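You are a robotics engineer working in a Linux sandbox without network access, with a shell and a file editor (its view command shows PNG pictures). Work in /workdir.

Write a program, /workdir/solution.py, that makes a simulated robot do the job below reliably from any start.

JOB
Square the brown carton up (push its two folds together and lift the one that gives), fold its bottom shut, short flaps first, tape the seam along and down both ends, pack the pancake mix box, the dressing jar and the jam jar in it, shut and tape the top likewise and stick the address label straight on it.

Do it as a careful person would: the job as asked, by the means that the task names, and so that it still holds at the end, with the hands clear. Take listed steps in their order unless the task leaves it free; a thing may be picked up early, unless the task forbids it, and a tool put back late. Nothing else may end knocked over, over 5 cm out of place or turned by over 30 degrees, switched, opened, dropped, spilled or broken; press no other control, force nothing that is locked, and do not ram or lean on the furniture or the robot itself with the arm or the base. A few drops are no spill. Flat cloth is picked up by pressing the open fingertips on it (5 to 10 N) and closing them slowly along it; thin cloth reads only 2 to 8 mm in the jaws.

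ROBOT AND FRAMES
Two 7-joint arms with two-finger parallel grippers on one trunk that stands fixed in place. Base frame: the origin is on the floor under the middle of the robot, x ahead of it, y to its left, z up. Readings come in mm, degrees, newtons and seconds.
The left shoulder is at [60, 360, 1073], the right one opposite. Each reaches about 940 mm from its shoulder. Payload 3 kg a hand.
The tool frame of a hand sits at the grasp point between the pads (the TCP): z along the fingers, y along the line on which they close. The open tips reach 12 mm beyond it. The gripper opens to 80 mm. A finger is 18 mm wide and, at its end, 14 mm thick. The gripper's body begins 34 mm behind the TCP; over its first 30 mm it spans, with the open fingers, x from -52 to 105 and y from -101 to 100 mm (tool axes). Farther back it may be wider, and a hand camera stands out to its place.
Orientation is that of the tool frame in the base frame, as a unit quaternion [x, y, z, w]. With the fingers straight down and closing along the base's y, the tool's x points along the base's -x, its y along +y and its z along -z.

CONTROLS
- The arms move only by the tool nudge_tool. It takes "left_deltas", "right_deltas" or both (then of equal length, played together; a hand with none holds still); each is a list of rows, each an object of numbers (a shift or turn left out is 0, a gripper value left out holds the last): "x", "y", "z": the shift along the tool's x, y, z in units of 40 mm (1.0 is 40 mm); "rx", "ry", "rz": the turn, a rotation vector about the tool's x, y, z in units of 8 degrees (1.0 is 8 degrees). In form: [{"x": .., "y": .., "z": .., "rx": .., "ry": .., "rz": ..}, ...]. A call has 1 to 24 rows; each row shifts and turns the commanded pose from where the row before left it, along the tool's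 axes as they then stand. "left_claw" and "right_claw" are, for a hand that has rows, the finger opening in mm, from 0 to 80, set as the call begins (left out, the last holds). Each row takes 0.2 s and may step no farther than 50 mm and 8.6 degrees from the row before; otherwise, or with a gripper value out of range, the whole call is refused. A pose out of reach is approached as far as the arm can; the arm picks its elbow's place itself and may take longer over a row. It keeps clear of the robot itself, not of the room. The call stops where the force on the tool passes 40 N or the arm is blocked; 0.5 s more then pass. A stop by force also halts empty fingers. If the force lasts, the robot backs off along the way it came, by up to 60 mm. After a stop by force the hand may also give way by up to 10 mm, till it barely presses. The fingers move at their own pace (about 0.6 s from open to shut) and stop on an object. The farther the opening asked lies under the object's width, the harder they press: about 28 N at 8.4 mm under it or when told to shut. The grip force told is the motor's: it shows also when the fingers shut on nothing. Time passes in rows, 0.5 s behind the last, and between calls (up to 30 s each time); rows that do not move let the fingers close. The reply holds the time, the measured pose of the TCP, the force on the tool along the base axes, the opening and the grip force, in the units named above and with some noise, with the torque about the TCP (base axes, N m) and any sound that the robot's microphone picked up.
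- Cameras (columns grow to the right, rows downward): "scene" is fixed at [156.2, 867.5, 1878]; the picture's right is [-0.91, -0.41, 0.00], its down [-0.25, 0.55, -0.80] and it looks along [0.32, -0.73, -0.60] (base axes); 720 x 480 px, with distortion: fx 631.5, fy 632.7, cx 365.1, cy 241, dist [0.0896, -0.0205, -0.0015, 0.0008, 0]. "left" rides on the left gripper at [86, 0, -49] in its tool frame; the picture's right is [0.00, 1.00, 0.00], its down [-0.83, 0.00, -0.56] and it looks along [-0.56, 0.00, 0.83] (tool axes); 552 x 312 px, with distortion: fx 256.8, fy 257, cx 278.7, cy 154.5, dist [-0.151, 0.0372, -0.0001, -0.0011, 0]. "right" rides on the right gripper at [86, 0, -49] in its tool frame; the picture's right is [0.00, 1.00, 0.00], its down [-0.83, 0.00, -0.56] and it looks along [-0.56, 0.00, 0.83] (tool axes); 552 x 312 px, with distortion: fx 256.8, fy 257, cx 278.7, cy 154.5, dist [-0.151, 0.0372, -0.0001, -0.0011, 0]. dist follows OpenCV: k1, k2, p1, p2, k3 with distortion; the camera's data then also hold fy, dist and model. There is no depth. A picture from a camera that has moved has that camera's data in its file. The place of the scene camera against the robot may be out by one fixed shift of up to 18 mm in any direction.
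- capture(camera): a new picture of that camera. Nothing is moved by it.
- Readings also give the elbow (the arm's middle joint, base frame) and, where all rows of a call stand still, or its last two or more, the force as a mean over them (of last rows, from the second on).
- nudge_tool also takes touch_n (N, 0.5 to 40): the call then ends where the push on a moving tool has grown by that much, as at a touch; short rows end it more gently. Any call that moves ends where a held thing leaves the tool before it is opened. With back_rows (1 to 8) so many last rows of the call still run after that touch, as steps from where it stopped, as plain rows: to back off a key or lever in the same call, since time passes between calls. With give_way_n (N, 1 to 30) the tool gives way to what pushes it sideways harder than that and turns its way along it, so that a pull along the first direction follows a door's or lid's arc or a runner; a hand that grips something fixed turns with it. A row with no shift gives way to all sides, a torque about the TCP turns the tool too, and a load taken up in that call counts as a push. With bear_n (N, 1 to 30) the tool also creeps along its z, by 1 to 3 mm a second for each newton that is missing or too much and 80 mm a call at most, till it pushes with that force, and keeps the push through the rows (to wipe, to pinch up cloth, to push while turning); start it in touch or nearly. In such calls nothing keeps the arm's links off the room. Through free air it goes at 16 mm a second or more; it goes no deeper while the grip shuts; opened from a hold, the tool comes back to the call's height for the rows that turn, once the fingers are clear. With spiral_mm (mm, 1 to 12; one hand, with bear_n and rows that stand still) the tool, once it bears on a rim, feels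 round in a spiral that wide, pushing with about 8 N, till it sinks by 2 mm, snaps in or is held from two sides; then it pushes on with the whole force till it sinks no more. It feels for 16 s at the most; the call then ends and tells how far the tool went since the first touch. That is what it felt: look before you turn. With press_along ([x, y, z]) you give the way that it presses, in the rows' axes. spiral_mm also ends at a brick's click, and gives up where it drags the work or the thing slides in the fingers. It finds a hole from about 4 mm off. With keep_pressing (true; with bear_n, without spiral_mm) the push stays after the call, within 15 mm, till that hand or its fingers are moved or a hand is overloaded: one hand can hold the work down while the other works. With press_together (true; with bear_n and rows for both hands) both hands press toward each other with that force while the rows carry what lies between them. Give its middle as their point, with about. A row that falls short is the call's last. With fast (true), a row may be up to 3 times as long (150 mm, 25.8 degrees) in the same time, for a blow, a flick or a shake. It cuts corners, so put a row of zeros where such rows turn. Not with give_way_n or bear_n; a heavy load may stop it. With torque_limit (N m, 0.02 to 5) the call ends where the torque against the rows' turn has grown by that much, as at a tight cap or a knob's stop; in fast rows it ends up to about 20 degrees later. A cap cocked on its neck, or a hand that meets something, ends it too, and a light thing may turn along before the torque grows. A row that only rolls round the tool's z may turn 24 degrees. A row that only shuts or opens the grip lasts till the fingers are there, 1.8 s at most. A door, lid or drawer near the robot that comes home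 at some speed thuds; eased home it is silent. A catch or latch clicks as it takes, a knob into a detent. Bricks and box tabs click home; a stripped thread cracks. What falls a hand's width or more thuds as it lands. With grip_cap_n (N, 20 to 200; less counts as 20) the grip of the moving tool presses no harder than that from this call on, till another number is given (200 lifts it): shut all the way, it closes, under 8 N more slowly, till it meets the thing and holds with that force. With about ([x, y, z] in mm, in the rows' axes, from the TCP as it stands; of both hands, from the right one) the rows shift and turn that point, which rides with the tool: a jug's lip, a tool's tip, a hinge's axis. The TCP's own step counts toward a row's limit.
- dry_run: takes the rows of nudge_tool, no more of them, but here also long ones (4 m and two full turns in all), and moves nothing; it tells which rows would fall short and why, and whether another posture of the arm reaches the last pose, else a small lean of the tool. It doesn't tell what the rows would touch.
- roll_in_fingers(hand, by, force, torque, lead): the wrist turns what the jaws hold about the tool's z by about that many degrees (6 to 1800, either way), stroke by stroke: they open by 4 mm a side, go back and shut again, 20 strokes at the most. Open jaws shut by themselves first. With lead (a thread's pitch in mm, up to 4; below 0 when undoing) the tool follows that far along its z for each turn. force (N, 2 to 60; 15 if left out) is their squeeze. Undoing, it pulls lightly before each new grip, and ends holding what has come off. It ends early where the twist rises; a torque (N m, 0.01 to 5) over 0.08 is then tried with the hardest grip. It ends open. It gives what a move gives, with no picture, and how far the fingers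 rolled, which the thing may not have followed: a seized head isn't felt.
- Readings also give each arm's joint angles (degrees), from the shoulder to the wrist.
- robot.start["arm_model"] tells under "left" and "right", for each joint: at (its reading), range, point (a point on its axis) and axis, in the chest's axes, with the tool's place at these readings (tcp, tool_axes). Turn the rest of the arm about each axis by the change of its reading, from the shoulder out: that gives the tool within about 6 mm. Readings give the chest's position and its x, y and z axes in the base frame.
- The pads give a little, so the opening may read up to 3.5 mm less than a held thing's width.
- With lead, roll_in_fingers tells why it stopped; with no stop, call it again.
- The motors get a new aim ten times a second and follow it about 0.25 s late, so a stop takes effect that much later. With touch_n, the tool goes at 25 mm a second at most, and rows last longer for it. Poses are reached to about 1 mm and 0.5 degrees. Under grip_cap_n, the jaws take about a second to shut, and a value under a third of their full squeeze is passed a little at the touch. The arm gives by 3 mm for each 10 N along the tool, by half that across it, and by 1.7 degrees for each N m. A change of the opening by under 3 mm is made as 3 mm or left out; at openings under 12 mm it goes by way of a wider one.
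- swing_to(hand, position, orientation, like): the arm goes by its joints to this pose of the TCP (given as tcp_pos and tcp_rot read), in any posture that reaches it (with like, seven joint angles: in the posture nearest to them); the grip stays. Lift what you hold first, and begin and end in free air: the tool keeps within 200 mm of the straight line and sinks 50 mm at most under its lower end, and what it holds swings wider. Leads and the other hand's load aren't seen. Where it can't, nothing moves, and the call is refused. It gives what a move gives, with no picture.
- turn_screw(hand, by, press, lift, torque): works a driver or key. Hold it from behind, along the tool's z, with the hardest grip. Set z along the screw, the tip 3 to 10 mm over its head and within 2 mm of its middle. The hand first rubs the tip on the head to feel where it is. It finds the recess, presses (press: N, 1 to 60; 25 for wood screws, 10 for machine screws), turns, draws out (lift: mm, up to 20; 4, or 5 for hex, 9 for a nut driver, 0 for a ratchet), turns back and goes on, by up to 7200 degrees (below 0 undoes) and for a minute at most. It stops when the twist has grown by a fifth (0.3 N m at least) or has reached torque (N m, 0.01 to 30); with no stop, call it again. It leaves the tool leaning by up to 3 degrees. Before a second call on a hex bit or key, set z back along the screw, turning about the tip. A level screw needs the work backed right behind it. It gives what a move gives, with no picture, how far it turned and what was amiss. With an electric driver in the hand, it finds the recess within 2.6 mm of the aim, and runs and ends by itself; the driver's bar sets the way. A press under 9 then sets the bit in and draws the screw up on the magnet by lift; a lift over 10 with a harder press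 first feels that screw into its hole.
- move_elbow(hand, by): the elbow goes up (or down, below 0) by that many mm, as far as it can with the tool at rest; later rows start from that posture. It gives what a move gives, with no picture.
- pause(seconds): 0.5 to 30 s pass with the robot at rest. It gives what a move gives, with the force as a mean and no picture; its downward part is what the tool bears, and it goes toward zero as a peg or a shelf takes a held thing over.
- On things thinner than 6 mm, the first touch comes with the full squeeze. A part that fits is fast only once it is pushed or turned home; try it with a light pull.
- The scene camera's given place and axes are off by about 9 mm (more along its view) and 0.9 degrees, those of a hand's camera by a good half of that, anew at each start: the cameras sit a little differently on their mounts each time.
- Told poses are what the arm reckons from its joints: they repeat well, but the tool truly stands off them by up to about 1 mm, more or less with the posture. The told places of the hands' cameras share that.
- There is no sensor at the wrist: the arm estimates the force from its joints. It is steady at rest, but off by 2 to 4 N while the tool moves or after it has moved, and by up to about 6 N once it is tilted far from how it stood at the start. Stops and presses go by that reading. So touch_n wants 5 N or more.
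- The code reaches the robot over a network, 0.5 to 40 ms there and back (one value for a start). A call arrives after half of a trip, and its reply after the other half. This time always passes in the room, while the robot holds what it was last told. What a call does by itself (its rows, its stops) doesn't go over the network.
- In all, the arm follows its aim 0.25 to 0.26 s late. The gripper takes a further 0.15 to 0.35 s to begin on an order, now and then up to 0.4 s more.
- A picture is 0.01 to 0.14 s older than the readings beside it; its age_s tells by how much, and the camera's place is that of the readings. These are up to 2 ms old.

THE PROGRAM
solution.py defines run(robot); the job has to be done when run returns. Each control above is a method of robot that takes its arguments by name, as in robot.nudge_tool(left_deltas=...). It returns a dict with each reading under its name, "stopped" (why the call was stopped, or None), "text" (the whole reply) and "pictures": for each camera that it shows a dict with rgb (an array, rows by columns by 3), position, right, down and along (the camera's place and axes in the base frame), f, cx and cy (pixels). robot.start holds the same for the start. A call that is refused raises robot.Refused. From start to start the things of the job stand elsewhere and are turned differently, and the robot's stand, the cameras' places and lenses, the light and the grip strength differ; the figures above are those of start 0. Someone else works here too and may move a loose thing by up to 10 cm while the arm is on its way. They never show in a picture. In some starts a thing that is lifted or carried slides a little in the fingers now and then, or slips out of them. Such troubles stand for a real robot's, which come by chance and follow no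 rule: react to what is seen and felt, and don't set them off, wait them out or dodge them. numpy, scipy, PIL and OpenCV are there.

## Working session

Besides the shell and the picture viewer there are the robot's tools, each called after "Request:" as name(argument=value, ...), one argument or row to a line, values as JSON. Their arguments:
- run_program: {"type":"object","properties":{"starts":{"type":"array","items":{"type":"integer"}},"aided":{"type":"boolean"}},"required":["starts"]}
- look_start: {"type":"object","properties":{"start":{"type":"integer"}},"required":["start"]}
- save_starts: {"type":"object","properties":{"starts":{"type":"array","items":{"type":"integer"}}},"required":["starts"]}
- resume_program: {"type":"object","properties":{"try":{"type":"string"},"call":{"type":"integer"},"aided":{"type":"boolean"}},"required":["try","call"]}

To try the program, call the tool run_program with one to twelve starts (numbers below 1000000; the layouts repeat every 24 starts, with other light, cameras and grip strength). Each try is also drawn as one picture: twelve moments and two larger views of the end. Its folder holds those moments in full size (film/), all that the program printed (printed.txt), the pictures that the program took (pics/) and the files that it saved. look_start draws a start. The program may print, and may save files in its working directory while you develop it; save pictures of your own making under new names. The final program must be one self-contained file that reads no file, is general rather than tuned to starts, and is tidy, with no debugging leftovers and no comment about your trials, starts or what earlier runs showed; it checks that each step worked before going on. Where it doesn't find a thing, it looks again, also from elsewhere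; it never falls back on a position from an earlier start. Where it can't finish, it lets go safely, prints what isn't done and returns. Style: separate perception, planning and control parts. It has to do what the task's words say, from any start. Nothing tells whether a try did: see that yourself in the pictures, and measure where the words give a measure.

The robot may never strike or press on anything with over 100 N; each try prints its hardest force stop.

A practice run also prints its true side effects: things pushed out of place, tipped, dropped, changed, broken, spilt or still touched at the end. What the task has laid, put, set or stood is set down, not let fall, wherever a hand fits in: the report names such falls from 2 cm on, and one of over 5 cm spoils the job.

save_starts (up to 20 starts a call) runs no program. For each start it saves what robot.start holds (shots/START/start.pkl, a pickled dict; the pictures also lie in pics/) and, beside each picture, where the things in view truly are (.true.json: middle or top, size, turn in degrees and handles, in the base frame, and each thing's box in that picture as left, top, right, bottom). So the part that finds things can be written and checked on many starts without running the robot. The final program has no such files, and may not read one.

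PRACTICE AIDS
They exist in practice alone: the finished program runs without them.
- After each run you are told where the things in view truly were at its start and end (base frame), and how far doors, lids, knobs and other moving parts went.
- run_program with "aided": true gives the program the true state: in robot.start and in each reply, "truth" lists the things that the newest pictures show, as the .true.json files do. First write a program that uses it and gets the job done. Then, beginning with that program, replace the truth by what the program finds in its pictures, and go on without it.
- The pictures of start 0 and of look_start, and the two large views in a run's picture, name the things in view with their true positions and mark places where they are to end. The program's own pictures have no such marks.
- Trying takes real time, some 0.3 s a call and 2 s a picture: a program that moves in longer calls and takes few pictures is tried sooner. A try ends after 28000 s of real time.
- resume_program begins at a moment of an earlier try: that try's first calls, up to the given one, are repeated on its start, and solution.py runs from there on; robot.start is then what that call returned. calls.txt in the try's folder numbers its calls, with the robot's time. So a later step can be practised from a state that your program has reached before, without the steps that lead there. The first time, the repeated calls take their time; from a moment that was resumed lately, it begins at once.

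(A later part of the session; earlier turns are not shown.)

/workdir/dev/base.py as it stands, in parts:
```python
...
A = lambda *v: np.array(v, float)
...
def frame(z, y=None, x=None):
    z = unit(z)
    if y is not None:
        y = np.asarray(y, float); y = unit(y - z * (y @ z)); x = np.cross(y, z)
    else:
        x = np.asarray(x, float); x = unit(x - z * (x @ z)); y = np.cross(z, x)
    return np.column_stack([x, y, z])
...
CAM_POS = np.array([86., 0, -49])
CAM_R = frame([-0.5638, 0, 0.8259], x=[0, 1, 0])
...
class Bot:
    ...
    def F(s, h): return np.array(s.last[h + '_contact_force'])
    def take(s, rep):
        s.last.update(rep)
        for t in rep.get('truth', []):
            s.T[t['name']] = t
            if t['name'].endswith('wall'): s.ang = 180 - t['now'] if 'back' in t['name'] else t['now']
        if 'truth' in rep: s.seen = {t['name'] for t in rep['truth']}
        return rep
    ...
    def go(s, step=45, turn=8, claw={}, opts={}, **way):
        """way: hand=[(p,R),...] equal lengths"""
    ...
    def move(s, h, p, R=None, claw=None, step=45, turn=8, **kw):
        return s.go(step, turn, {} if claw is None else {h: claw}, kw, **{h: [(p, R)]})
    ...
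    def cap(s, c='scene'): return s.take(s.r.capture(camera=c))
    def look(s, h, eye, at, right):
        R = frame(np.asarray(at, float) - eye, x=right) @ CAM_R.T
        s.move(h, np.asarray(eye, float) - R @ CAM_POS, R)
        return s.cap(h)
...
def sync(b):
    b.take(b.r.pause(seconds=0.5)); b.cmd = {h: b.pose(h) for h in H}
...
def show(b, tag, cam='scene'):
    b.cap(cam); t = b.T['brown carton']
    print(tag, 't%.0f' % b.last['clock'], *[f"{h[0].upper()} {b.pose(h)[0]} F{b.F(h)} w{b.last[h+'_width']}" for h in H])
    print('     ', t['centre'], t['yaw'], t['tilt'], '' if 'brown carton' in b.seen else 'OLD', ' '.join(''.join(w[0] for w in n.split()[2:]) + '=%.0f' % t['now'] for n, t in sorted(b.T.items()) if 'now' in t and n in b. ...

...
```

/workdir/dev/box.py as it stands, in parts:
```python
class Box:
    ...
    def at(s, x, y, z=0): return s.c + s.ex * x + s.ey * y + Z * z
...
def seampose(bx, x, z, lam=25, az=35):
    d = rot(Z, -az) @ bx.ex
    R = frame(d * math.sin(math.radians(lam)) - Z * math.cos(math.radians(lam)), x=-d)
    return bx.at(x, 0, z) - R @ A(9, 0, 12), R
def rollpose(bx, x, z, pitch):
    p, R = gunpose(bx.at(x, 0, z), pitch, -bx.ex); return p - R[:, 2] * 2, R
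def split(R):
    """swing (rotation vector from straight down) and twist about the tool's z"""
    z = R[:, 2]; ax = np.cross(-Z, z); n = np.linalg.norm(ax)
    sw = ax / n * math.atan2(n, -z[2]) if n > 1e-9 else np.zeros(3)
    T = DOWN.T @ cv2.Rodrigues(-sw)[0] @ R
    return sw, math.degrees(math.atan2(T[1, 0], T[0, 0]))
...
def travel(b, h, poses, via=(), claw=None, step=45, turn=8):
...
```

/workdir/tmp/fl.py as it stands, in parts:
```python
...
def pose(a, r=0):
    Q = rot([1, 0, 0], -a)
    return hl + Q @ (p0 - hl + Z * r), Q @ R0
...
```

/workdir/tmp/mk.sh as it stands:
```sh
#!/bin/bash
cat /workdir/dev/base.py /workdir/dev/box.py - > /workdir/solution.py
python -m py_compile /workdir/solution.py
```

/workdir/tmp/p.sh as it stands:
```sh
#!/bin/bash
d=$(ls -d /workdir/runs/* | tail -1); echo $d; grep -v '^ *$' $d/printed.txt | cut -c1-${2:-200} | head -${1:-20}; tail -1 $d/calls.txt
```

Request:
resume_program(
  try="034_start11",
  call=207,
  aided=true,
)

```text
start 11: the program ran to its end; ended at 314 s after 40 calls; force stops 0; side effects: food carton back bottom is still touched; food carton front bottom is still touched; tape gun is still touched; picture: runs/036_start11/film.png
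truly, at the start (base frame, mm): brown carton middle [707.0, -255.0, 742.0], turned -90.0 degrees; pancake mix box middle [578.0, 11.0, 761.0], turned 94.0 degrees; brown carton inside top [662.0, -255.0, 818.0], turned -90.0 degrees; dressing jar middle [779.0, -50.0, 772.0], turned 37.0 degrees; jam jar middle [723.0, 80.0, 772.0], turned -146.0 degrees; address label middle [687.0, -615.0, 815.0], turned -90.0 degrees; brown carton back bottom flap middle [618.0, -405.0, 751.0], turned to 0.0 degrees (shut 90.0, open 0.0); brown carton right bottom flap middle [622.0, -435.0, 744.0], turned to -0.0 degrees (shut 90.0, open 0.0); brown carton front bottom flap middle [618.0, -255.0, 742.0], turned to 0.0 degrees (shut 90.0, open 0.0); brown carton left bottom flap middle [622.0, -225.0, 748.0], turned to 0.0 degrees (shut 90.0, open 0.0); brown carton back wall middle [707.0, -405.0, 751.0], turned to 178.0 degrees (shut 90.0, open 0.0); brown carton right wall middle [707.0, -435.0, 744.0], turned to 2.0 degrees (shut 90.0, open 0.0); brown carton left wall middle [707.0, -225.0, 748.0], turned to 2.0 degrees (shut 90.0, open 0.0)
truly, at the end (base frame, mm): brown carton middle [621.0, -285.0, 866.0], turned 5.0 degrees; pancake mix box middle [578.0, 11.0, 761.0], turned 94.0 degrees; brown carton inside top [615.0, -209.0, 911.0], turned 5.0 degrees; dressing jar middle [779.0, -50.0, 772.0], turned 37.0 degrees; address label middle [687.0, -615.0, 815.0], turned -90.0 degrees; brown carton back bottom flap middle [612.0, -170.0, 917.0], turned to 90.3 degrees (shut 90.0, open 0.0); brown carton left bottom flap middle [547.0, -214.0, 913.0], turned to 90.0 degrees (shut 90.0, open 0.0); brown carton front bottom flap middle [618.0, -247.0, 917.0], turned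 to 90.3 degrees (shut 90.0, open 0.0); red tape gun middle [739.0, -200.0, 1075.0], turned 6.0 degrees; brown carton back wall middle [609.0, -132.0, 866.0], turned to 90.2 degrees (shut 90.0, open 0.0); brown carton left wall middle [509.0, -217.0, 866.0], turned to 89.8 degrees (shut 90.0, open 0.0); brown carton left top flap middle [509.0, -217.0, 781.0], turned to 0.0 degrees (shut 90.0, open 0.0); brown carton back top flap middle [609.0, -132.0, 778.0], turned to 0.1 degrees (shut 90.0, open 0.0); brown carton front top flap middle [621.0, -284.0, 778.0], turned to 2.7 degrees (shut 90.0, open 0.0); leaflet middle [971.0, -120.0, 885.0], turned -90.0 degrees
truly, parts that move: brown carton back bottom flap turns from 90 (shut) to 0 (open) degrees: 0 at the start, 0 to 90.3 on the way, 90.3 at the end; brown carton right bottom flap turns from 90 (shut) to 0 (open) degrees: -0 at the start, -0 to 90 on the way, 90 at the end; brown carton front bottom flap turns from 90 (shut) to 0 (open) degrees: 0 at the start, 0 to 90.3 on the way, 90.3 at the end; brown carton left bottom flap turns from 90 (shut) to 0 (open) degrees: 0 at the start, 0 to 90 on the way, 90 at the end; brown carton back wall turns from 90 (shut) to 0 (open) degrees: 178 at the start, 90.2 to 178 on the way, 90.2 at the end; brown carton right wall turns from 90 (shut) to 0 (open) degrees: 2 at the start, 2 to 2 on the way, 2 at the end; brown carton left wall turns from 90 (shut) to 0 (open) degrees: 2 at the start, 2 to 89.8 on the way, 89.8 at the end; brown carton left top flap turns from 90 (shut) to 0 (open) degrees: 0 at the start, 0 to 0 on the way, 0 at the end
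.0, 1160.0]
near t283 L [ 584.1 -198.4  933.8] F[-2.  -1.1 11.1] w35.8 R [ 813.5 -194.8 1046.9] F[-1.  -0.9  0.7] w21.9
      [623.0, -285.0, 866.0] 5.0 90  bbf=90 bw=90 fbf=90 ftf=3 lbf=90 lw=90 rbf=90
wall 123 t287 L [ 584.1 -198.4  933.8] F[-1.2 -1.4 10.4] w36.0 R [ 801.8 -194.2 1047. ] F[-1.2  0.2  0.4] w21.9
      [623.0, -285.0, 866.0] 5.0 90  bbf=90 bw=90 fbf=90 ftf=3 lbf=90 lw=90 rbf=90
wall 120 t289 L [ 584.1 -198.4  933.8] F[-1.5 -1.3 10.5] w36.0 R [ 799.2 -195.  1046.3] F[ 2.   0.9 -0.2] w21.9
      [623.0, -285.0, 866.0] 5.0 90  bbf=90 bw=90 fbf=90 ftf=3 lbf=90 lw=90 rbf=90
  TEXT ['heard: rip']
wall 117 t291 L [ 583.9 -198.5  933.8] F[-1.5 -1.3 10.3] w36.0 R [ 796.9 -195.6 1046.4] F[3.7 0.8 0.2] w21.9
      [623.0, -285.0, 866.0] 5.0 90  bbf=90 bw=90 fbf=90 ftf=3 lbf=90 lw=90 rbf=90
wall 114 t293 L [ 583.4 -198.9  933.6] F[-2.7 -1.1 10.1] w36.0 R [ 794.2 -195.9 1046.7] F[4.9 0.  1.4] w21.9
      [622.0, -285.0, 866.0] 5.0 90  bbf=90 bw=90 fbf=90 ftf=3 lbf=90 lw=90 rbf=90
up -35 t295 L [ 583.4 -199.   933.6] F[-2.7 -1.1 10.2] w36.0 R [ 795.  -195.3 1056.4] F[ 4.5 -0.4  0.3] w21.9
      [622.0, -285.0, 866.0] 5.0 90  bbf=90 bw=90 fbf=90 ftf=3 lbf=90 lw=90 rbf=90
  TEXT ['heard: rip']
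up -20 t298 L [ 583.4 -199.   933.6] F[-2.6 -1.2 10.1] w35.8 R [ 795.4 -195.4 1071.5] F[ 3.7 -0.1  0.1] w21.9
      [622.0, -285.0, 866.0] 5.0 90  bbf=90 bw=90 fbf=90 ftf=3 lbf=90 lw=90 rbf=90
  TEXT ['heard: rip']
up 0 t301 L [ 583.3 -199.1  933.6] F[-2.8 -1.4 10. ] w35.8 R [ 794.7 -195.7 1092.3] F[3.6 1.2 0.9] w21.9
      [622.0, -285.0, 866.0] 5.0 90  bbf=90 bw=90 fbf=90 ftf=3 lbf=90 lw=90 rbf=90
  TEXT ['heard: rip']
corner t303 L [ 583.3 -199.   933.6] F[-2.6 -1.3  9.7] w36.0 R [ 788.6 -195.9 1102.2] F[ 3.2 -1.2  3.5] w21.9
      [622.0, -285.0, 866.0] 5.0 90  bbf=90 bw=90 fbf=90 ftf=3 lbf=90 lw=90 rbf=90
top 90 t306 L [ 583.1 -199.   933.5] F[-2.9 -1.6  9.8] w35.8 R [ 771.6 -197.3 1106.8] F[ 8.4  0.6 10.6] w23.0
      [622.0, -285.0, 866.0] 5.0 90  bbf=90 bw=90 fbf=90 ftf=3 lbf=90 lw=90 rbf=90
top 60 t310 L [ 583.1 -199.   933.5] F[-2.8 -1.6  9.5] w35.8 R [ 741.5 -199.5 1109.3] F[10.2 -0.3 16.4] w26.4
      [622.0, -285.0, 866.0] 5.0 90  bbf=90 bw=90 fbf=90 ftf=3 lbf=90 lw=90 rbf=90
top 30 t314 L [ 582.6 -199.   933.5] F[-5.3 -0.9 10. ] w35.8 R [ 712.2 -203.7 1108.3] F[13.3 -0.1 13.3] w29.8
      [621.0, -285.0, 866.0] 5.0 90  bbf=90 bw=90 fbf=90 ftf=3 lbf=90 lw=90
['address label', 'dressing jar', 'label feeder', 'leaflet', 'pancake mix box', 'red tape gun']
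```

```bash
cd /workdir; ls runs/036_start11/pics | grep png | tr '\n' ' '; python3 - <<'EOF'
from PIL import Image
im=Image.open('runs/036_start11/film.png'); print(im.size)
w,h=im.size
im.crop((0,int(h*0.55),w,h)).save('tmp/m.png')
EOF
```

```text
255_scene.png 257_scene.png 261_scene.png 263_scene.png 266_scene.png 269_scene.png 272_scene.png 275_scene.png 278_scene.png 281_scene.png 284_scene.png 286_scene.png 289_scene.png 292_scene.png 295_scene.png (1280, 1000)
```

View /workdir/tmp/m.png

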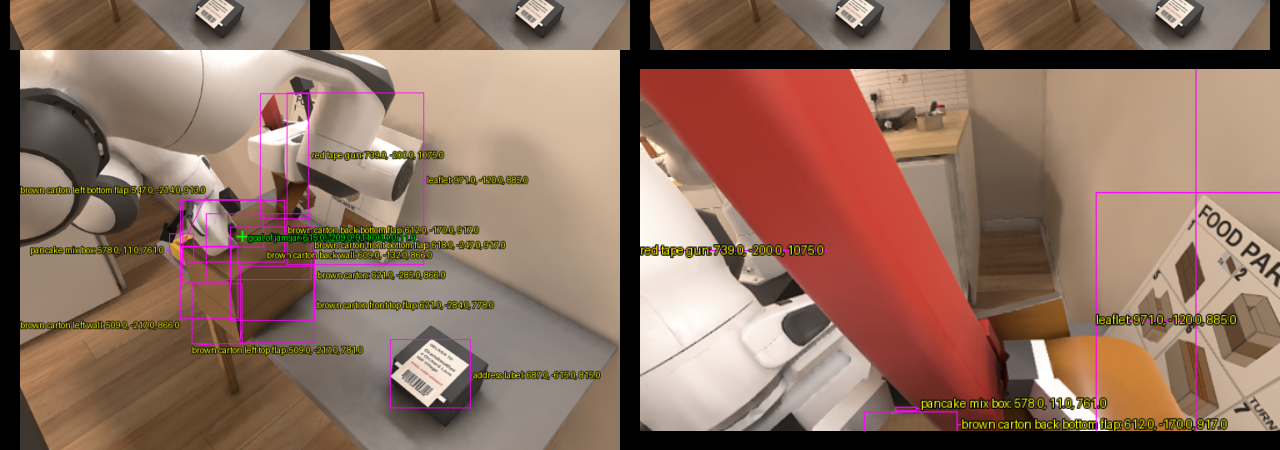

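```bash
cd /workdir; cat > tmp/crop.py <<'EOF'
import sys
from PIL import Image, ImageDraw
out, cols, sc = sys.argv[1], int(sys.argv[2]), float(sys.argv[3]); box = tuple(int(v) for v in sys.argv[4].split(','))
ims = []
for f in sys.argv[5:]:
    im = Image.open(f).convert('RGB').crop(box); im = im.resize((int(im.width * sc), int(im.height * sc)), Image.LANCZOS)
    ImageDraw.Draw(im).text((2, 2), f.split('/')[-1][:-4], fill='yellow'); ims.append(im)
w, h = ims[0].size; M = Image.new('RGB', (w * cols, h * -(-len(ims) // cols)))
for i, im in enumerate(ims): M.paste(im, (w * (i % cols), h * (i // cols)))
M.save(out)
EOF
cd runs/036_start11/pics; python3 ../../../tmp/crop.py ../../../tmp/m.png 3 2 220,130,420,300 272_scene.png 284_scene.png 286_scene.png 289_scene.png 292_scene.png 295_scene.png
```

```text
(no output)
```

View /workdir/tmp/m.png

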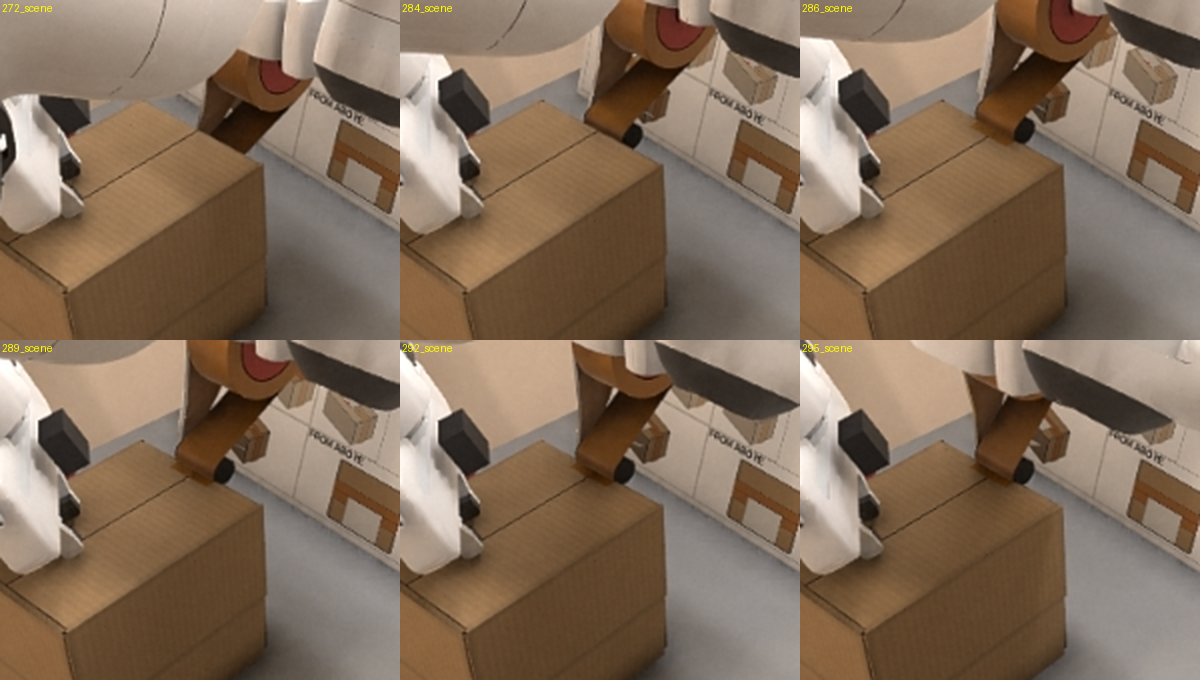

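```bash
cd /workdir
sed -n '208,250p' runs/036_start11/calls.txt | grep capture | tr '\n' ';'; tmp/mk.sh <<'EOF'
def run(robot):
    b = Bot(robot); sync(b); b.cap()
    bx = Box((615.5, -208.5), 5, 918); G = lambda *a: rollpose(bx, *a)
    b.cmd['right'] = G(115, 0, 100); b.cmd['left'] = seampose(bx, -35, -6)
    b.go(step=3, turn=2, right=[G(108.5 + r * math.cos(a), 1 + r * math.sin(a), p) for a, r, p in zip(np.radians([20, 40, 60, 80, 90]), (8, 9, 10, 11.5, 11.5), (96, 90, 84, 78, 75))]); show(b, 'corner')
    for x in (100, 90, 75, 60):
        b.move('right', *G(x, 12, 75), step=3); b.take(robot.pause(seconds=0.5)); show(b, 'top %d' % x); print(b.last['right_wrist_torque'])
    for z in (5, 20, 50):
        b.move('left', *seampose(bx, -35, z), step=3); b.take(robot.pause(seconds=0.5)); show(b, 'left up %d' % z)
EOF
```

```text
209 268.0 s capture;213 281.1 s capture;215 282.9 s capture;218 286.7 s capture;221 288.7 s capture;224 290.7 s capture;227 292.7 s capture;230 295.1 s capture;233 297.7 s capture;236 300.7 s capture;238 303.1 s capture;241 306.1 s capture;244 309.8 s capture;247 313.6 s capture;
```

Request:
resume_program(
  try="036_start11",
  call=236,
  aided=true,
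)

```text
start 11: the program ran to its end; ended at 329 s after 26 calls; force stops 0; side effects: tape gun is still touched; picture: runs/037_start11/film.png
truly, at the start (base frame, mm): brown carton middle [707.0, -255.0, 742.0], turned -90.0 degrees; pancake mix box middle [578.0, 11.0, 761.0], turned 94.0 degrees; brown carton inside top [662.0, -255.0, 818.0], turned -90.0 degrees; dressing jar middle [779.0, -50.0, 772.0], turned 37.0 degrees; jam jar middle [723.0, 80.0, 772.0], turned -146.0 degrees; address label middle [687.0, -615.0, 815.0], turned -90.0 degrees; brown carton back bottom flap middle [618.0, -405.0, 751.0], turned to 0.0 degrees (shut 90.0, open 0.0); brown carton right bottom flap middle [622.0, -435.0, 744.0], turned to -0.0 degrees (shut 90.0, open 0.0); brown carton front bottom flap middle [618.0, -255.0, 742.0], turned to 0.0 degrees (shut 90.0, open 0.0); brown carton left bottom flap middle [622.0, -225.0, 748.0], turned to 0.0 degrees (shut 90.0, open 0.0); brown carton back wall middle [707.0, -405.0, 751.0], turned to 178.0 degrees (shut 90.0, open 0.0); brown carton right wall middle [707.0, -435.0, 744.0], turned to 2.0 degrees (shut 90.0, open 0.0); brown carton left wall middle [707.0, -225.0, 748.0], turned to 2.0 degrees (shut 90.0, open 0.0)
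truly, at the end (base frame, mm): brown carton middle [622.0, -285.0, 866.0], turned 5.0 degrees; pancake mix box middle [578.0, 11.0, 761.0], turned 94.0 degrees; brown carton inside top [616.0, -209.0, 911.0], turned 5.0 degrees; dressing jar middle [779.0, -50.0, 772.0], turned 37.0 degrees; address label middle [687.0, -615.0, 815.0], turned -90.0 degrees; red tape gun middle [687.0, -202.0, 1080.0], turned 6.0 degrees; brown carton left bottom flap middle [548.0, -214.0, 913.0], turned to 90.0 degrees (shut 90.0, open 0.0); brown carton front bottom flap middle [619.0, -247.0, 917.0], turned to 90.3 degrees (shut 90.0, open 0.0); brown carton back bottom flap middle [613.0, -170.0, 917.0], turned to 90.3 degrees (shut 90.0, open 0.0); brown carton left wall middle [509.0, -217.0, 866.0], turned to 89.8 degrees (shut 90.0, open 0.0); brown carton back wall middle [610.0, -132.0, 866.0], turned to 90.2 degrees (shut 90.0, open 0.0); brown carton left top flap middle [509.0, -217.0, 782.0], turned to 0.0 degrees (shut 90.0, open 0.0); brown carton front top flap middle [622.0, -283.0, 778.0], turned to 2.6 degrees (shut 90.0, open 0.0); brown carton back top flap middle [610.0, -132.0, 778.0], turned to 0.2 degrees (shut 90.0, open 0.0); leaflet middle [971.0, -120.0, 885.0], turned -90.0 degrees
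truly, parts that move: brown carton back bottom flap turns from 90 (shut) to 0 (open) degrees: 0 at the start, 0 to 90.3 on the way, 90.3 at the end; brown carton right bottom flap turns from 90 (shut) to 0 (open) degrees: -0 at the start, -0 to 90 on the way, 90 at the end; brown carton front bottom flap turns from 90 (shut) to 0 (open) degrees: 0 at the start, 0 to 90.3 on the way, 90.3 at the end; brown carton left bottom flap turns from 90 (shut) to 0 (open) degrees: 0 at the start, 0 to 90 on the way, 90 at the end; brown carton back wall turns from 90 (shut) to 0 (open) degrees: 178 at the start, 90.2 to 178 on the way, 90.2 at the end; brown carton right wall turns from 90 (shut) to 0 (open) degrees: 2 at the start, 2 to 2 on the way, 2 at the end; brown carton left wall turns from 90 (shut) to 0 (open) degrees: 2 at the start, 2 to 89.8 on the way, 89.8 at the end; brown carton left top flap turns from 90 (shut) to 0 (open) degrees: 0 at the start, 0 to 0 on the way, 0 at the end
corner t309 L [ 583.4 -198.8  933.7] F[-2.2 -1.4 10.2] w36.0 R [ 708.2 -202.5 1115.1] F[2.5 1.  4.8] w21.9
      [622.0, -285.0, 866.0] 5.0 90  bbf=90 bw=90 fbf=90 ftf=3 lbf=90 lw=90 rbf=90
top 100 t312 L [ 583.5 -198.8  933.6] F[-1.7 -1.9  9.7] w36.0 R [ 699.3 -203.4 1117. ] F[ 2.   0.1 10.7] w21.9
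      [622.0, -285.0, 866.0] 5.0 90  bbf=90 bw=90 fbf=90 ftf=3 lbf=90 lw=90
[-0.61, -0.2, 0.02]
top 90 t314 L [ 583.5 -198.8  933.6] F[-1.6 -1.7  9.9] w36.0 R [ 689.2 -204.2 1117.1] F[ 1.5  0.8 10.3] w21.9
      [622.0, -285.0, 866.0] 5.0 90  bbf=90 bw=90 fbf=90 ftf=3 lbf=90 lw=90
[-0.52, -0.21, 0.1]
  TEXT ['heard: rip']
top 75 t316 L [ 583.5 -198.8  933.6] F[-1.8 -1.7  9.8] w36.0 R [ 674.6 -205.6 1117.1] F[-0.1  1.8  9.3] w21.9
      [622.0, -285.0, 866.0] 5.0 90  bbf=90 bw=90 fbf=90 ftf=3 lbf=90 lw=90
[-0.59, -0.07, -0.14]
  TEXT ['heard: rip']
top 60 t319 L [ 583.4 -198.7  933.6] F[-1.6 -1.7  9.8] w36.0 R [ 659.6 -206.6 1117.1] F[-0.2  0.9  8.1] w21.9
      [622.0, -285.0, 866.0] 5.0 90  bbf=90 bw=90 fbf=90 ftf=3 lbf=90 lw=90
[-0.32, -0.24, -0.2]
  miss left [ 1.  15.3 -0.4] [74.1, 41.8, -31.1, 92.7, 24.1, 28.0, 3.1]
left up 5 t322 L [ 584.3 -197.9  937.5] F[-1.  -2.1 -2.2] w36.0 R [ 659.7 -206.6 1117.2] F[-0.3  1.   8.4] w21.9
      [622.0, -285.0, 866.0] 5.0 90  bbf=90 bw=90 fbf=90 ftf=3 lbf=90 lw=90
left up 20 t325 L [ 583.  -213.   953.5] F[-0.1 -1.  -1.3] w36.0 R [ 659.8 -206.4 1117.2] F[-0.7  0.9  8.6] w21.9
      [622.0, -285.0, 866.0] 5.0 90  bbf=90 bw=90 fbf=90 ftf=3 lbf=90 lw=90
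left up 50 t328 L [ 582.7 -213.4  983.3] F[-1.1 -0.8 -3.3] w36.0 R [ 659.8 -206.4 1117.2] F[-0.7  1.   8.5] w21.9
      [622.0, -285.0, 866.0] 5.0 90  bbf=90 bw=90 fbf=90 ftf=3 lbf=90 lw=90
```

```bash
cd /workdir; tmp/p.sh 14
```

```text
/workdir/runs/037_start11
corner t309 L [ 583.4 -198.8  933.7] F[-2.2 -1.4 10.2] w36.0 R [ 708.2 -202.5 1115.1] F[2.5 1.  4.8] w21.9
      [622.0, -285.0, 866.0] 5.0 90  bbf=90 bw=90 fbf=90 ftf=3 lbf=90 lw=90 rbf=90
top 100 t312 L [ 583.5 -198.8  933.6] F[-1.7 -1.9  9.7] w36.0 R [ 699.3 -203.4 1117. ] F[ 2.   0.1 10.7] w21.9
      [622.0, -285.0, 866.0] 5.0 90  bbf=90 bw=90 fbf=90 ftf=3 lbf=90 lw=90
[-0.61, -0.2, 0.02]
top 90 t314 L [ 583.5 -198.8  933.6] F[-1.6 -1.7  9.9] w36.0 R [ 689.2 -204.2 1117.1] F[ 1.5  0.8 10.3] w21.9
      [622.0, -285.0, 866.0] 5.0 90  bbf=90 bw=90 fbf=90 ftf=3 lbf=90 lw=90
[-0.52, -0.21, 0.1]
  TEXT ['heard: rip']
top 75 t316 L [ 583.5 -198.8  933.6] F[-1.8 -1.7  9.8] w36.0 R [ 674.6 -205.6 1117.1] F[-0.1  1.8  9.3] w21.9
      [622.0, -285.0, 866.0] 5.0 90  bbf=90 bw=90 fbf=90 ftf=3 lbf=90 lw=90
[-0.59, -0.07, -0.14]
  TEXT ['heard: rip']
top 60 t319 L [ 583.4 -198.7  933.6] F[-1.6 -1.7  9.8] w36.0 R [ 659.6 -206.6 1117.1] F[-0.2  0.9  8.1] w21.9
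262 328.6 s capture
```

```bash
cd /workdir; tmp/mk.sh <<'EOF'
def run(robot):
    b = Bot(robot); sync(b); b.cap()
    bx = Box((615.5, -208.5), 5, 918); G = lambda *a: rollpose(bx, *a)
    b.cmd['right'] = G(60, 12, 75)
    b.move('left', [520, 60, 1100])
    b.look('left', A(470, 10, 1010), [520, -215, 890], [-1, 0, 0])
    def s(tag): b.take(robot.pause(seconds=0.5)); b.cap('left'); t = b.T['brown carton']; print(tag, b.pose('right')[0], b.F('right'), b.last['right_width'], t['centre'], t['yaw'], t['tilt'])
    for x, p in [(0, 65), (-60, 50), (-105, 35)]:
        b.move('right', *G(x, 12, p), step=5, turn=2); s('top %d' % x)
    b.go(step=3, turn=3, right=[G(-108.5 - r * math.cos(a), 1 + r * math.sin(a), p) for a, r, p in zip(np.radians([75, 55, 35, 15, 0]), (11, 11, 11, 11, 11), (28, 18, 8, -5, -15))]); s('corner')
    for z in (-25, -50):
        b.move('right', *G(-119.5, z, -15), step=3); s('down %d' % z)
    for p in (10, 25, 40, 55):
        b.move('right', *G(-119.5, -50, p), step=8, turn=3); s('tilt %d' % p)
    b.move('right', *G(-150, -50, 55), step=3); s('off')
    print(sorted(n for n in b.T if 'carton' not in n))
EOF
```

```text
(no output)
```

Request:
resume_program(
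  try="037_start11",
  call=262,
  aided=true,
)

```text
start 11: the program ran to its end; ended at 393 s after 40 calls; force stops 0; side effects: tape gun is still touched; picture: runs/038_start11/film.png
truly, at the start (base frame, mm): brown carton middle [707.0, -255.0, 742.0], turned -90.0 degrees; pancake mix box middle [578.0, 11.0, 761.0], turned 94.0 degrees; brown carton inside top [662.0, -255.0, 818.0], turned -90.0 degrees; dressing jar middle [779.0, -50.0, 772.0], turned 37.0 degrees; jam jar middle [723.0, 80.0, 772.0], turned -146.0 degrees; address label middle [687.0, -615.0, 815.0], turned -90.0 degrees; brown carton back bottom flap middle [618.0, -405.0, 751.0], turned to 0.0 degrees (shut 90.0, open 0.0); brown carton right bottom flap middle [622.0, -435.0, 744.0], turned to -0.0 degrees (shut 90.0, open 0.0); brown carton front bottom flap middle [618.0, -255.0, 742.0], turned to 0.0 degrees (shut 90.0, open 0.0); brown carton left bottom flap middle [622.0, -225.0, 748.0], turned to 0.0 degrees (shut 90.0, open 0.0); brown carton back wall middle [707.0, -405.0, 751.0], turned to 178.0 degrees (shut 90.0, open 0.0); brown carton right wall middle [707.0, -435.0, 744.0], turned to 2.0 degrees (shut 90.0, open 0.0); brown carton left wall middle [707.0, -225.0, 748.0], turned to 2.0 degrees (shut 90.0, open 0.0)
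truly, at the end (base frame, mm): brown carton middle [615.0, -284.0, 870.0], turned 5.0 degrees; brown carton inside top [607.0, -207.0, 915.0], turned 5.0 degrees; dressing jar middle [779.0, -50.0, 772.0], turned 37.0 degrees; address label middle [687.0, -615.0, 815.0], turned -90.0 degrees; red tape gun middle [440.0, -225.0, 1036.0], turned 6.0 degrees; brown carton back wall middle [603.0, -130.0, 870.0], turned to 90.2 degrees (shut 90.0, open 0.0); brown carton back bottom flap middle [604.0, -169.0, 920.0], turned to 90.2 degrees (shut 90.0, open 0.0); brown carton left bottom flap middle [539.0, -213.0, 913.0], turned to 90.0 degrees (shut 90.0, open 0.0); brown carton left wall middle [503.0, -216.0, 865.0], turned to 89.8 degrees (shut 90.0, open 0.0); brown carton back top flap middle [608.0, -131.0, 781.0], turned to 1.2 degrees (shut 90.0, open 0.0); brown carton left top flap middle [507.0, -216.0, 780.0], turned to 0.0 degrees (shut 90.0, open 0.0); brown carton front bottom flap middle [610.0, -246.0, 921.0], turned to 90.3 degrees (shut 90.0, open 0.0); brown carton right bottom flap middle [675.0, -201.0, 920.0], turned to 90.0 degrees (shut 90.0, open 0.0); brown carton front top flap middle [620.0, -283.0, 782.0], turned to 1.3 degrees (shut 90.0, open 0.0)
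truly, parts that move: brown carton back bottom flap turns from 90 (shut) to 0 (open) degrees: 0 at the start, 0 to 90.3 on the way, 90.2 at the end; brown carton right bottom flap turns from 90 (shut) to 0 (open) degrees: -0 at the start, -0 to 90 on the way, 90 at the end; brown carton front bottom flap turns from 90 (shut) to 0 (open) degrees: 0 at the start, 0 to 90.3 on the way, 90.3 at the end; brown carton left bottom flap turns from 90 (shut) to 0 (open) degrees: 0 at the start, 0 to 90 on the way, 90 at the end; brown carton back wall turns from 90 (shut) to 0 (open) degrees: 178 at the start, 90.2 to 178 on the way, 90.2 at the end; brown carton right wall turns from 90 (shut) to 0 (open) degrees: 2 at the start, 2 to 2 on the way, 2 at the end; brown carton left wall turns from 90 (shut) to 0 (open) degrees: 2 at the start, 2 to 89.8 on the way, 89.8 at the end; brown carton left top flap turns from 90 (shut) to 0 (open) degrees: 0 at the start, 0 to 0 on the way, 0 at the end
  TEXT ['heard: rip, rip, rip']
top 0 [ 568.5 -215.  1111.1] [ 0.9 -1.6 10.9] 21.9 [622.0, -284.0, 866.0] 5.0 90
  TEXT ['heard: rip, rip, rip, rip']
top -60 [ 463.6 -224.  1091.6] [0.8 0.6 8.5] 21.9 [622.0, -284.0, 866.0] 5.0 90
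  TEXT ['heard: rip']
top -105 [ 380.7 -231.3 1061.2] [-1.4 -2.2  3.7] 21.9 [608.0, -284.0, 874.0] 5.0 90
corner [ 311.6 -237.6  902.7] [-1.1 -0.1  7. ] 22.2 [607.0, -284.0, 875.0] 5.0 91
down -25 [ 312.3 -237.4  877.9] [-2.6  0.4  8.9] 24.3 [605.0, -284.0, 876.0] 5.0 91
down -50 [ 312.6 -237.1  852.8] [-4.4 -0.2 11.2] 27.0 [601.0, -284.0, 878.0] 5.0 91
tilt 10 [ 323.7 -236.6  932.8] [-1.4  1.   8.2] 28.2 [615.0, -284.0, 871.0] 5.0 90
  TEXT ['heard: rip']
tilt 25 [ 346.4 -234.6  976.8] [-2.2 -0.2 10.3] 28.8 [622.0, -284.0, 866.0] 5.0 90
  TEXT ['heard: rip']
tilt 40 [ 379.3 -231.9 1013.7] [-1.9  0.4 11.2] 30.1 [622.0, -284.0, 866.0] 5.0 90
  TEXT ['heard: rip']
tilt 55 [ 419.9 -227.8 1040.8] [ 0.2  1.4 17.6] 32.5 [622.0, -284.0, 866.0] 5.0 90
  TEXT ['heard: rip']
off [ 390.2 -230.5 1040.4] [ 0.7  1.  16.6] 32.6 [615.0, -284.0, 870.0] 5.0 90
['address label', 'dressing jar', 'leaflet', 'pancake mix box', 'red tape gun']
```

```bash
cd /workdir; cd $(ls -d runs/* | tail -1)/pics; python3 ../../../tmp/crop.py ../../../tmp/m.png 4 1 120,0,440,250 $(ls *_left.png | tail -12)
```

```text
(no output)
```

View /workdir/tmp/m.png

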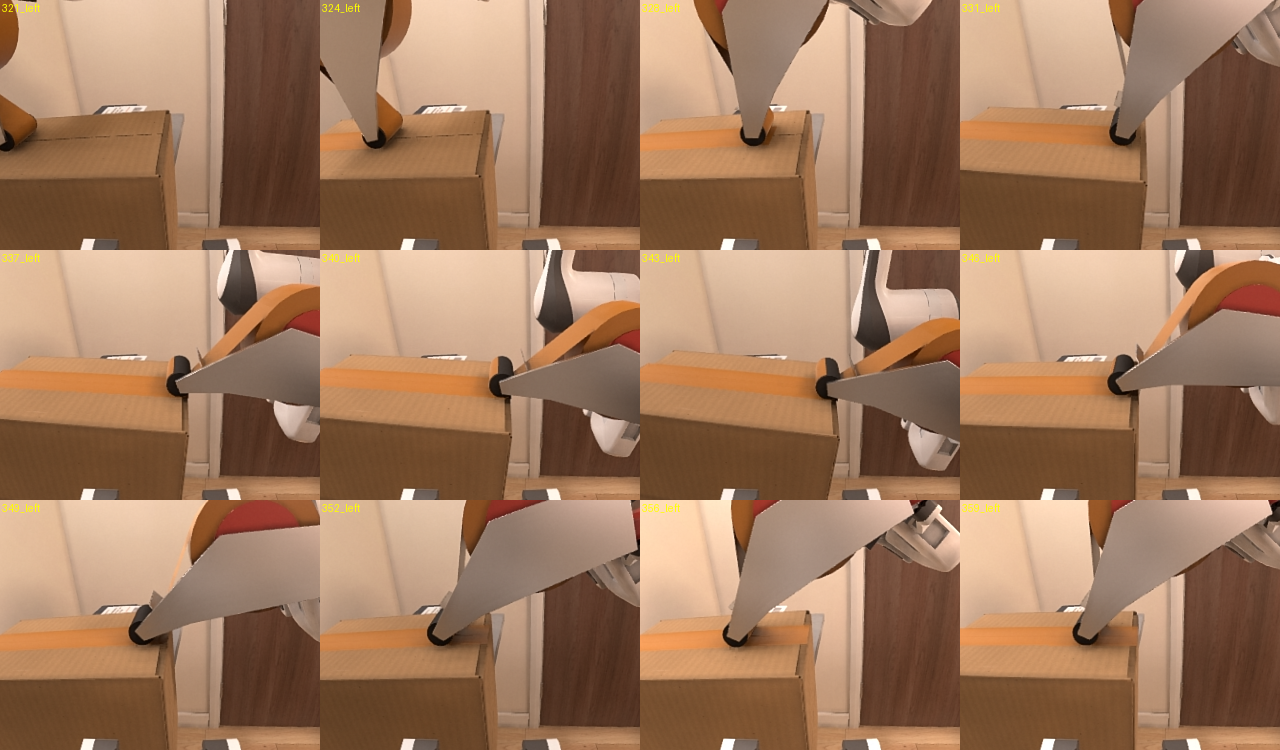

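```bash
cd /workdir
cat >> dev/box.py <<'EOF'
def sidepose(bx, x, z, lat=52, lam=45):
    R = frame(-bx.ey * math.sin(math.radians(lam)) - Z * math.cos(math.radians(lam)), x=bx.ey)
    return bx.at(x, lat, z) - R @ A(9, 0, 12), R
EOF
sed -n '263,285p' runs/038_start11/calls.txt | grep capture | tr '\n' ';'; tmp/mk.sh <<'EOF'
def run(robot):
    b = Bot(robot); sync(b); b.cap()
    bx = Box((615.5, -208.5), 5, 918); G = lambda *a: rollpose(bx, *a)
    b.cmd['right'] = G(60, 12, 75)
    travel(b, 'left', [sidepose(bx, 20, 40), sidepose(bx, 20, 0)], via=[[560, -80, 1040]], claw=40)
    b.move('left', *sidepose(bx, 20, 5), step=10); b.move('left', *sidepose(bx, 20, -4), step=2)
    def s(tag): b.take(robot.pause(seconds=0.5)); b.cap(); t = b.T['brown carton']; print(tag, b.pose('right')[0], b.F('right'), b.last['right_width'], b.F('left'), t['centre'], t['yaw'], t['tilt'])
    s('held')
    for x, p in [(0, 65), (-60, 50), (-105, 35)]:
        b.move('right', *G(x, 12, p), step=5, turn=2); s('top %d' % x)
    b.go(step=3, turn=3, right=[G(-108.5 - r * math.cos(a), 1 + r * math.sin(a), p) for a, r, p in zip(np.radians([75, 55, 35, 15, 0]), (12, 12, 12, 12, 12), (28, 18, 8, -5, -15))]); s('corner')
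    for z in (-25, -50):
        b.move('right', *G(-120, z, -15), step=3); s('down %d' % z)
    for p in (10, 25, 40, 55):
        b.move('right', *G(-120, -50, p), step=8, turn=3); s('tilt %d' % p)
    b.move('right', *G(-150, -50, 55), step=3); s('off')
EOF
```

```text
264 329.6 s capture;267 337.7 s capture;270 343.1 s capture;273 349.1 s capture;276 354.3 s capture;281 369.6 s capture;284 372.9 s capture;
```

Request:
resume_program(
  try="037_start11",
  call=262,
  aided=true,
)

```text
start 11: the program ran to its end; ended at 392 s after 42 calls; force stops 0; side effects: food carton back bottom is still touched; tape gun is still touched; picture: runs/039_start11/film.png
truly, at the start (base frame, mm): brown carton middle [707.0, -255.0, 742.0], turned -90.0 degrees; pancake mix box middle [578.0, 11.0, 761.0], turned 94.0 degrees; brown carton inside top [662.0, -255.0, 818.0], turned -90.0 degrees; dressing jar middle [779.0, -50.0, 772.0], turned 37.0 degrees; jam jar middle [723.0, 80.0, 772.0], turned -146.0 degrees; address label middle [687.0, -615.0, 815.0], turned -90.0 degrees; brown carton back bottom flap middle [618.0, -405.0, 751.0], turned to 0.0 degrees (shut 90.0, open 0.0); brown carton right bottom flap middle [622.0, -435.0, 744.0], turned to -0.0 degrees (shut 90.0, open 0.0); brown carton front bottom flap middle [618.0, -255.0, 742.0], turned to 0.0 degrees (shut 90.0, open 0.0); brown carton left bottom flap middle [622.0, -225.0, 748.0], turned to 0.0 degrees (shut 90.0, open 0.0); brown carton back wall middle [707.0, -405.0, 751.0], turned to 178.0 degrees (shut 90.0, open 0.0); brown carton right wall middle [707.0, -435.0, 744.0], turned to 2.0 degrees (shut 90.0, open 0.0); brown carton left wall middle [707.0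, -225.0, 748.0], turned to 2.0 degrees (shut 90.0, open 0.0)
truly, at the end (base frame, mm): brown carton middle [626.0, -284.0, 866.0], turned 6.0 degrees; brown carton inside top [619.0, -208.0, 911.0], turned 6.0 degrees; dressing jar middle [779.0, -50.0, 772.0], turned 37.0 degrees; address label middle [687.0, -615.0, 815.0], turned -90.0 degrees; brown carton back bottom flap middle [615.0, -169.0, 917.0], turned to 90.2 degrees (shut 90.0, open 0.0); red tape gun middle [426.0, -226.0, 1010.0], turned 6.0 degrees; brown carton back wall middle [611.0, -131.0, 866.0], turned to 90.2 degrees (shut 90.0, open 0.0); brown carton right bottom flap middle [687.0, -201.0, 913.0], turned to 89.9 degrees (shut 90.0, open 0.0); brown carton front bottom flap middle [622.0, -246.0, 917.0], turned to 90.2 degrees (shut 90.0, open 0.0); brown carton left bottom flap middle [550.0, -215.0, 913.0], turned to 89.9 degrees (shut 90.0, open 0.0); brown carton left wall middle [512.0, -218.0, 866.0], turned to 89.8 degrees (shut 90.0, open 0.0); brown carton front top flap middle [626.0, -283.0, 778.0], turned to 1.4 degrees (shut 90.0, open 0.0); brown carton left top flap middle [512.0, -218.0, 781.0], turned to 0.0 degrees (shut 90.0, open 0.0); leaflet middle [971.0, -120.0, 885.0], turned -90.0 degrees
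truly, parts that move: brown carton back bottom flap turns from 90 (shut) to 0 (open) degrees: 0 at the start, 0 to 90.3 on the way, 90.2 at the end; brown carton right bottom flap turns from 90 (shut) to 0 (open) degrees: -0 at the start, -0 to 90 on the way, 89.9 at the end; brown carton front bottom flap turns from 90 (shut) to 0 (open) degrees: 0 at the start, 0 to 90.3 on the way, 90.2 at the end; brown carton left bottom flap turns from 90 (shut) to 0 (open) degrees: 0 at the start, 0 to 90 on the way, 89.9 at the end; brown carton back wall turns from 90 (shut) to 0 (open) degrees: 178 at the start, 90.2 to 178 on the way, 90.2 at the end; brown carton right wall turns from 90 (shut) to 0 (open) degrees: 2 at the start, 2 to 89.8 on the way, 89.8 at the end; brown carton left wall turns from 90 (shut) to 0 (open) degrees: 2 at the start, 2 to 89.8 on the way, 89.8 at the end; brown carton left top flap turns from 90 (shut) to 0 (open) degrees: 0 at the start, 0 to 0 on the way, 0 at the end
  travel left 55 58
held [ 659.8 -206.8 1117.3] [0.2 1.9 7.7] 21.9 [-1.7  1.   7.9] [622.0, -285.0, 866.0] 5.0 90
  TEXT ['heard: rip, rip, rip']
top 0 [ 567.8 -215.  1110.9] [-0.3  0.8  8.3] 21.9 [-1.3  0.8  7.7] [622.0, -285.0, 866.0] 5.0 90
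  TEXT ['heard: rip, rip, rip, rip']
top -60 [ 463.3 -223.9 1091.4] [-1.2 -0.9  8.6] 21.9 [-1.4  0.7  7.9] [622.0, -285.0, 866.0] 5.0 90
  TEXT ['heard: rip, rip']
top -105 [ 380.4 -231.2 1062.2] [-1.  -0.3  5.4] 21.9 [-0.7  0.6  7.8] [622.0, -285.0, 866.0] 5.0 90
  TEXT ['heard: rip']
corner [ 310.7 -237.6  902.4] [-2.5  1.   1.3] 21.9 [0.1 1.  7.7] [622.0, -285.0, 866.0] 5.0 90
down -25 [ 310.5 -238.   876. ] [-5.4  0.5  1.4] 21.9 [0.9 0.5 7.6] [623.0, -285.0, 866.0] 5.0 90
down -50 [ 310.7 -237.5  850.6] [-5.3  0.2  1. ] 21.9 [0.8 0.3 7.7] [623.0, -285.0, 866.0] 5.0 90
tilt 10 [ 321.5 -236.6  931. ] [-1.8  0.1  0.7] 21.9 [2.4 0.1 7.5] [626.0, -284.0, 866.0] 6.0 90
tilt 25 [ 343.9 -234.3  973.8] [-1.2 -0.1 -1. ] 21.9 [2.3 0.1 7.3] [626.0, -284.0, 866.0] 6.0 90
tilt 40 [ 376.5 -231.6 1009.7] [-0.7  1.5  0.1] 21.9 [2.  0.2 7.4] [626.0, -284.0, 866.0] 6.0 90
  TEXT ['heard: snap']
tilt 55 [ 417.3 -228.1 1035.8] [-0.8  0.   2.5] 21.9 [2.2 0.  7.4] [626.0, -284.0, 866.0] 6.0 90
off [ 387.4 -231.1 1035.3] [0.1 2.  0.8] 21.9 [2.2 0.  7.4] [626.0, -284.0, 866.0] 6.0 90
```

```bash
cd /workdir; cd $(ls -d runs/* | tail -1)/pics; python3 ../../../tmp/crop.py ../../../tmp/m.png 4 1.4 90,130,320,330 $(ls *_scene.png | tail -8)
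```

```text
(no output)
```

View /workdir/tmp/m.png

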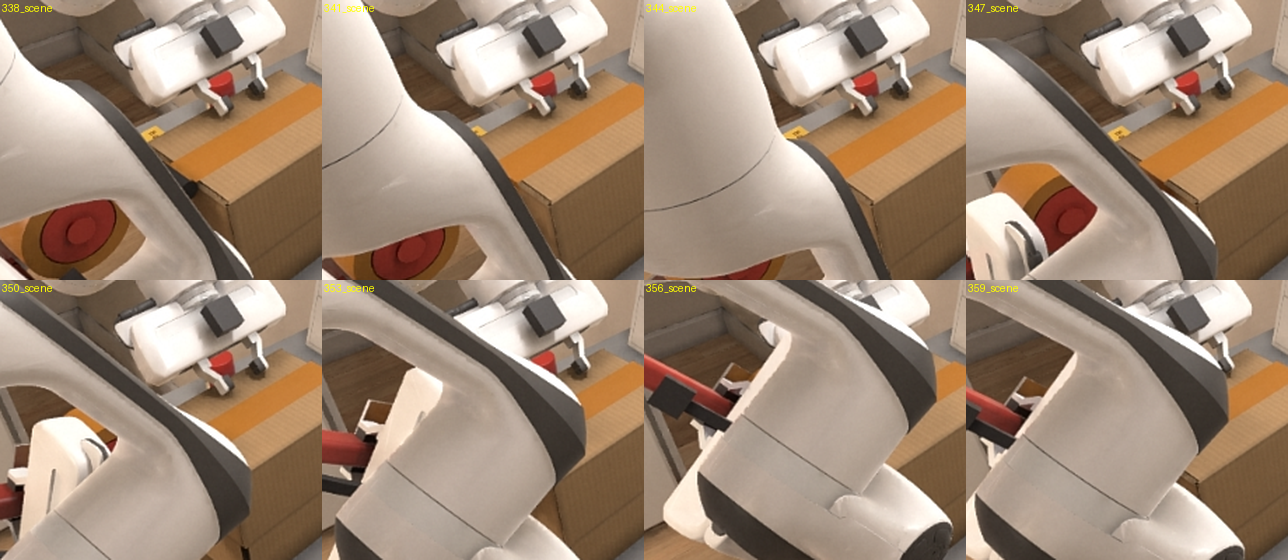

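```bash
cd /workdir; tmp/p.sh 0; tmp/mk.sh <<'EOF'
def run(robot):
    b = Bot(robot); sync(b); b.cap()
    p, R = b.cmd['right']
    b.move('right', p + [0, -250, 60], R); b.cap()
    p, R = b.cmd['left']; b.move('left', p + [0, 30, 80], R)
    eye, at = A(330, -170, 1000), A(510, -218, 890); R = frame(at - eye, x=[0, -1, 0]) @ CAM_R.T
    travel(b, 'left', [(eye - R @ CAM_POS, R)], via=[[500, -50, 1080]], claw=80); b.cap('left')
    eye, at = A(800, -60, 1080), A(725, -200, 890); R = frame(at - eye, x=[-1, 0, 0]) @ CAM_R.T
    travel(b, 'left', [(eye - R @ CAM_POS, R)], via=[[500, -50, 1100]], claw=80); b.cap('left')
    for n, t in b.T.items():
        if 'tape' in n: print(t)
EOF
```

```text
/workdir/runs/039_start11
304 392.1 s capture
```

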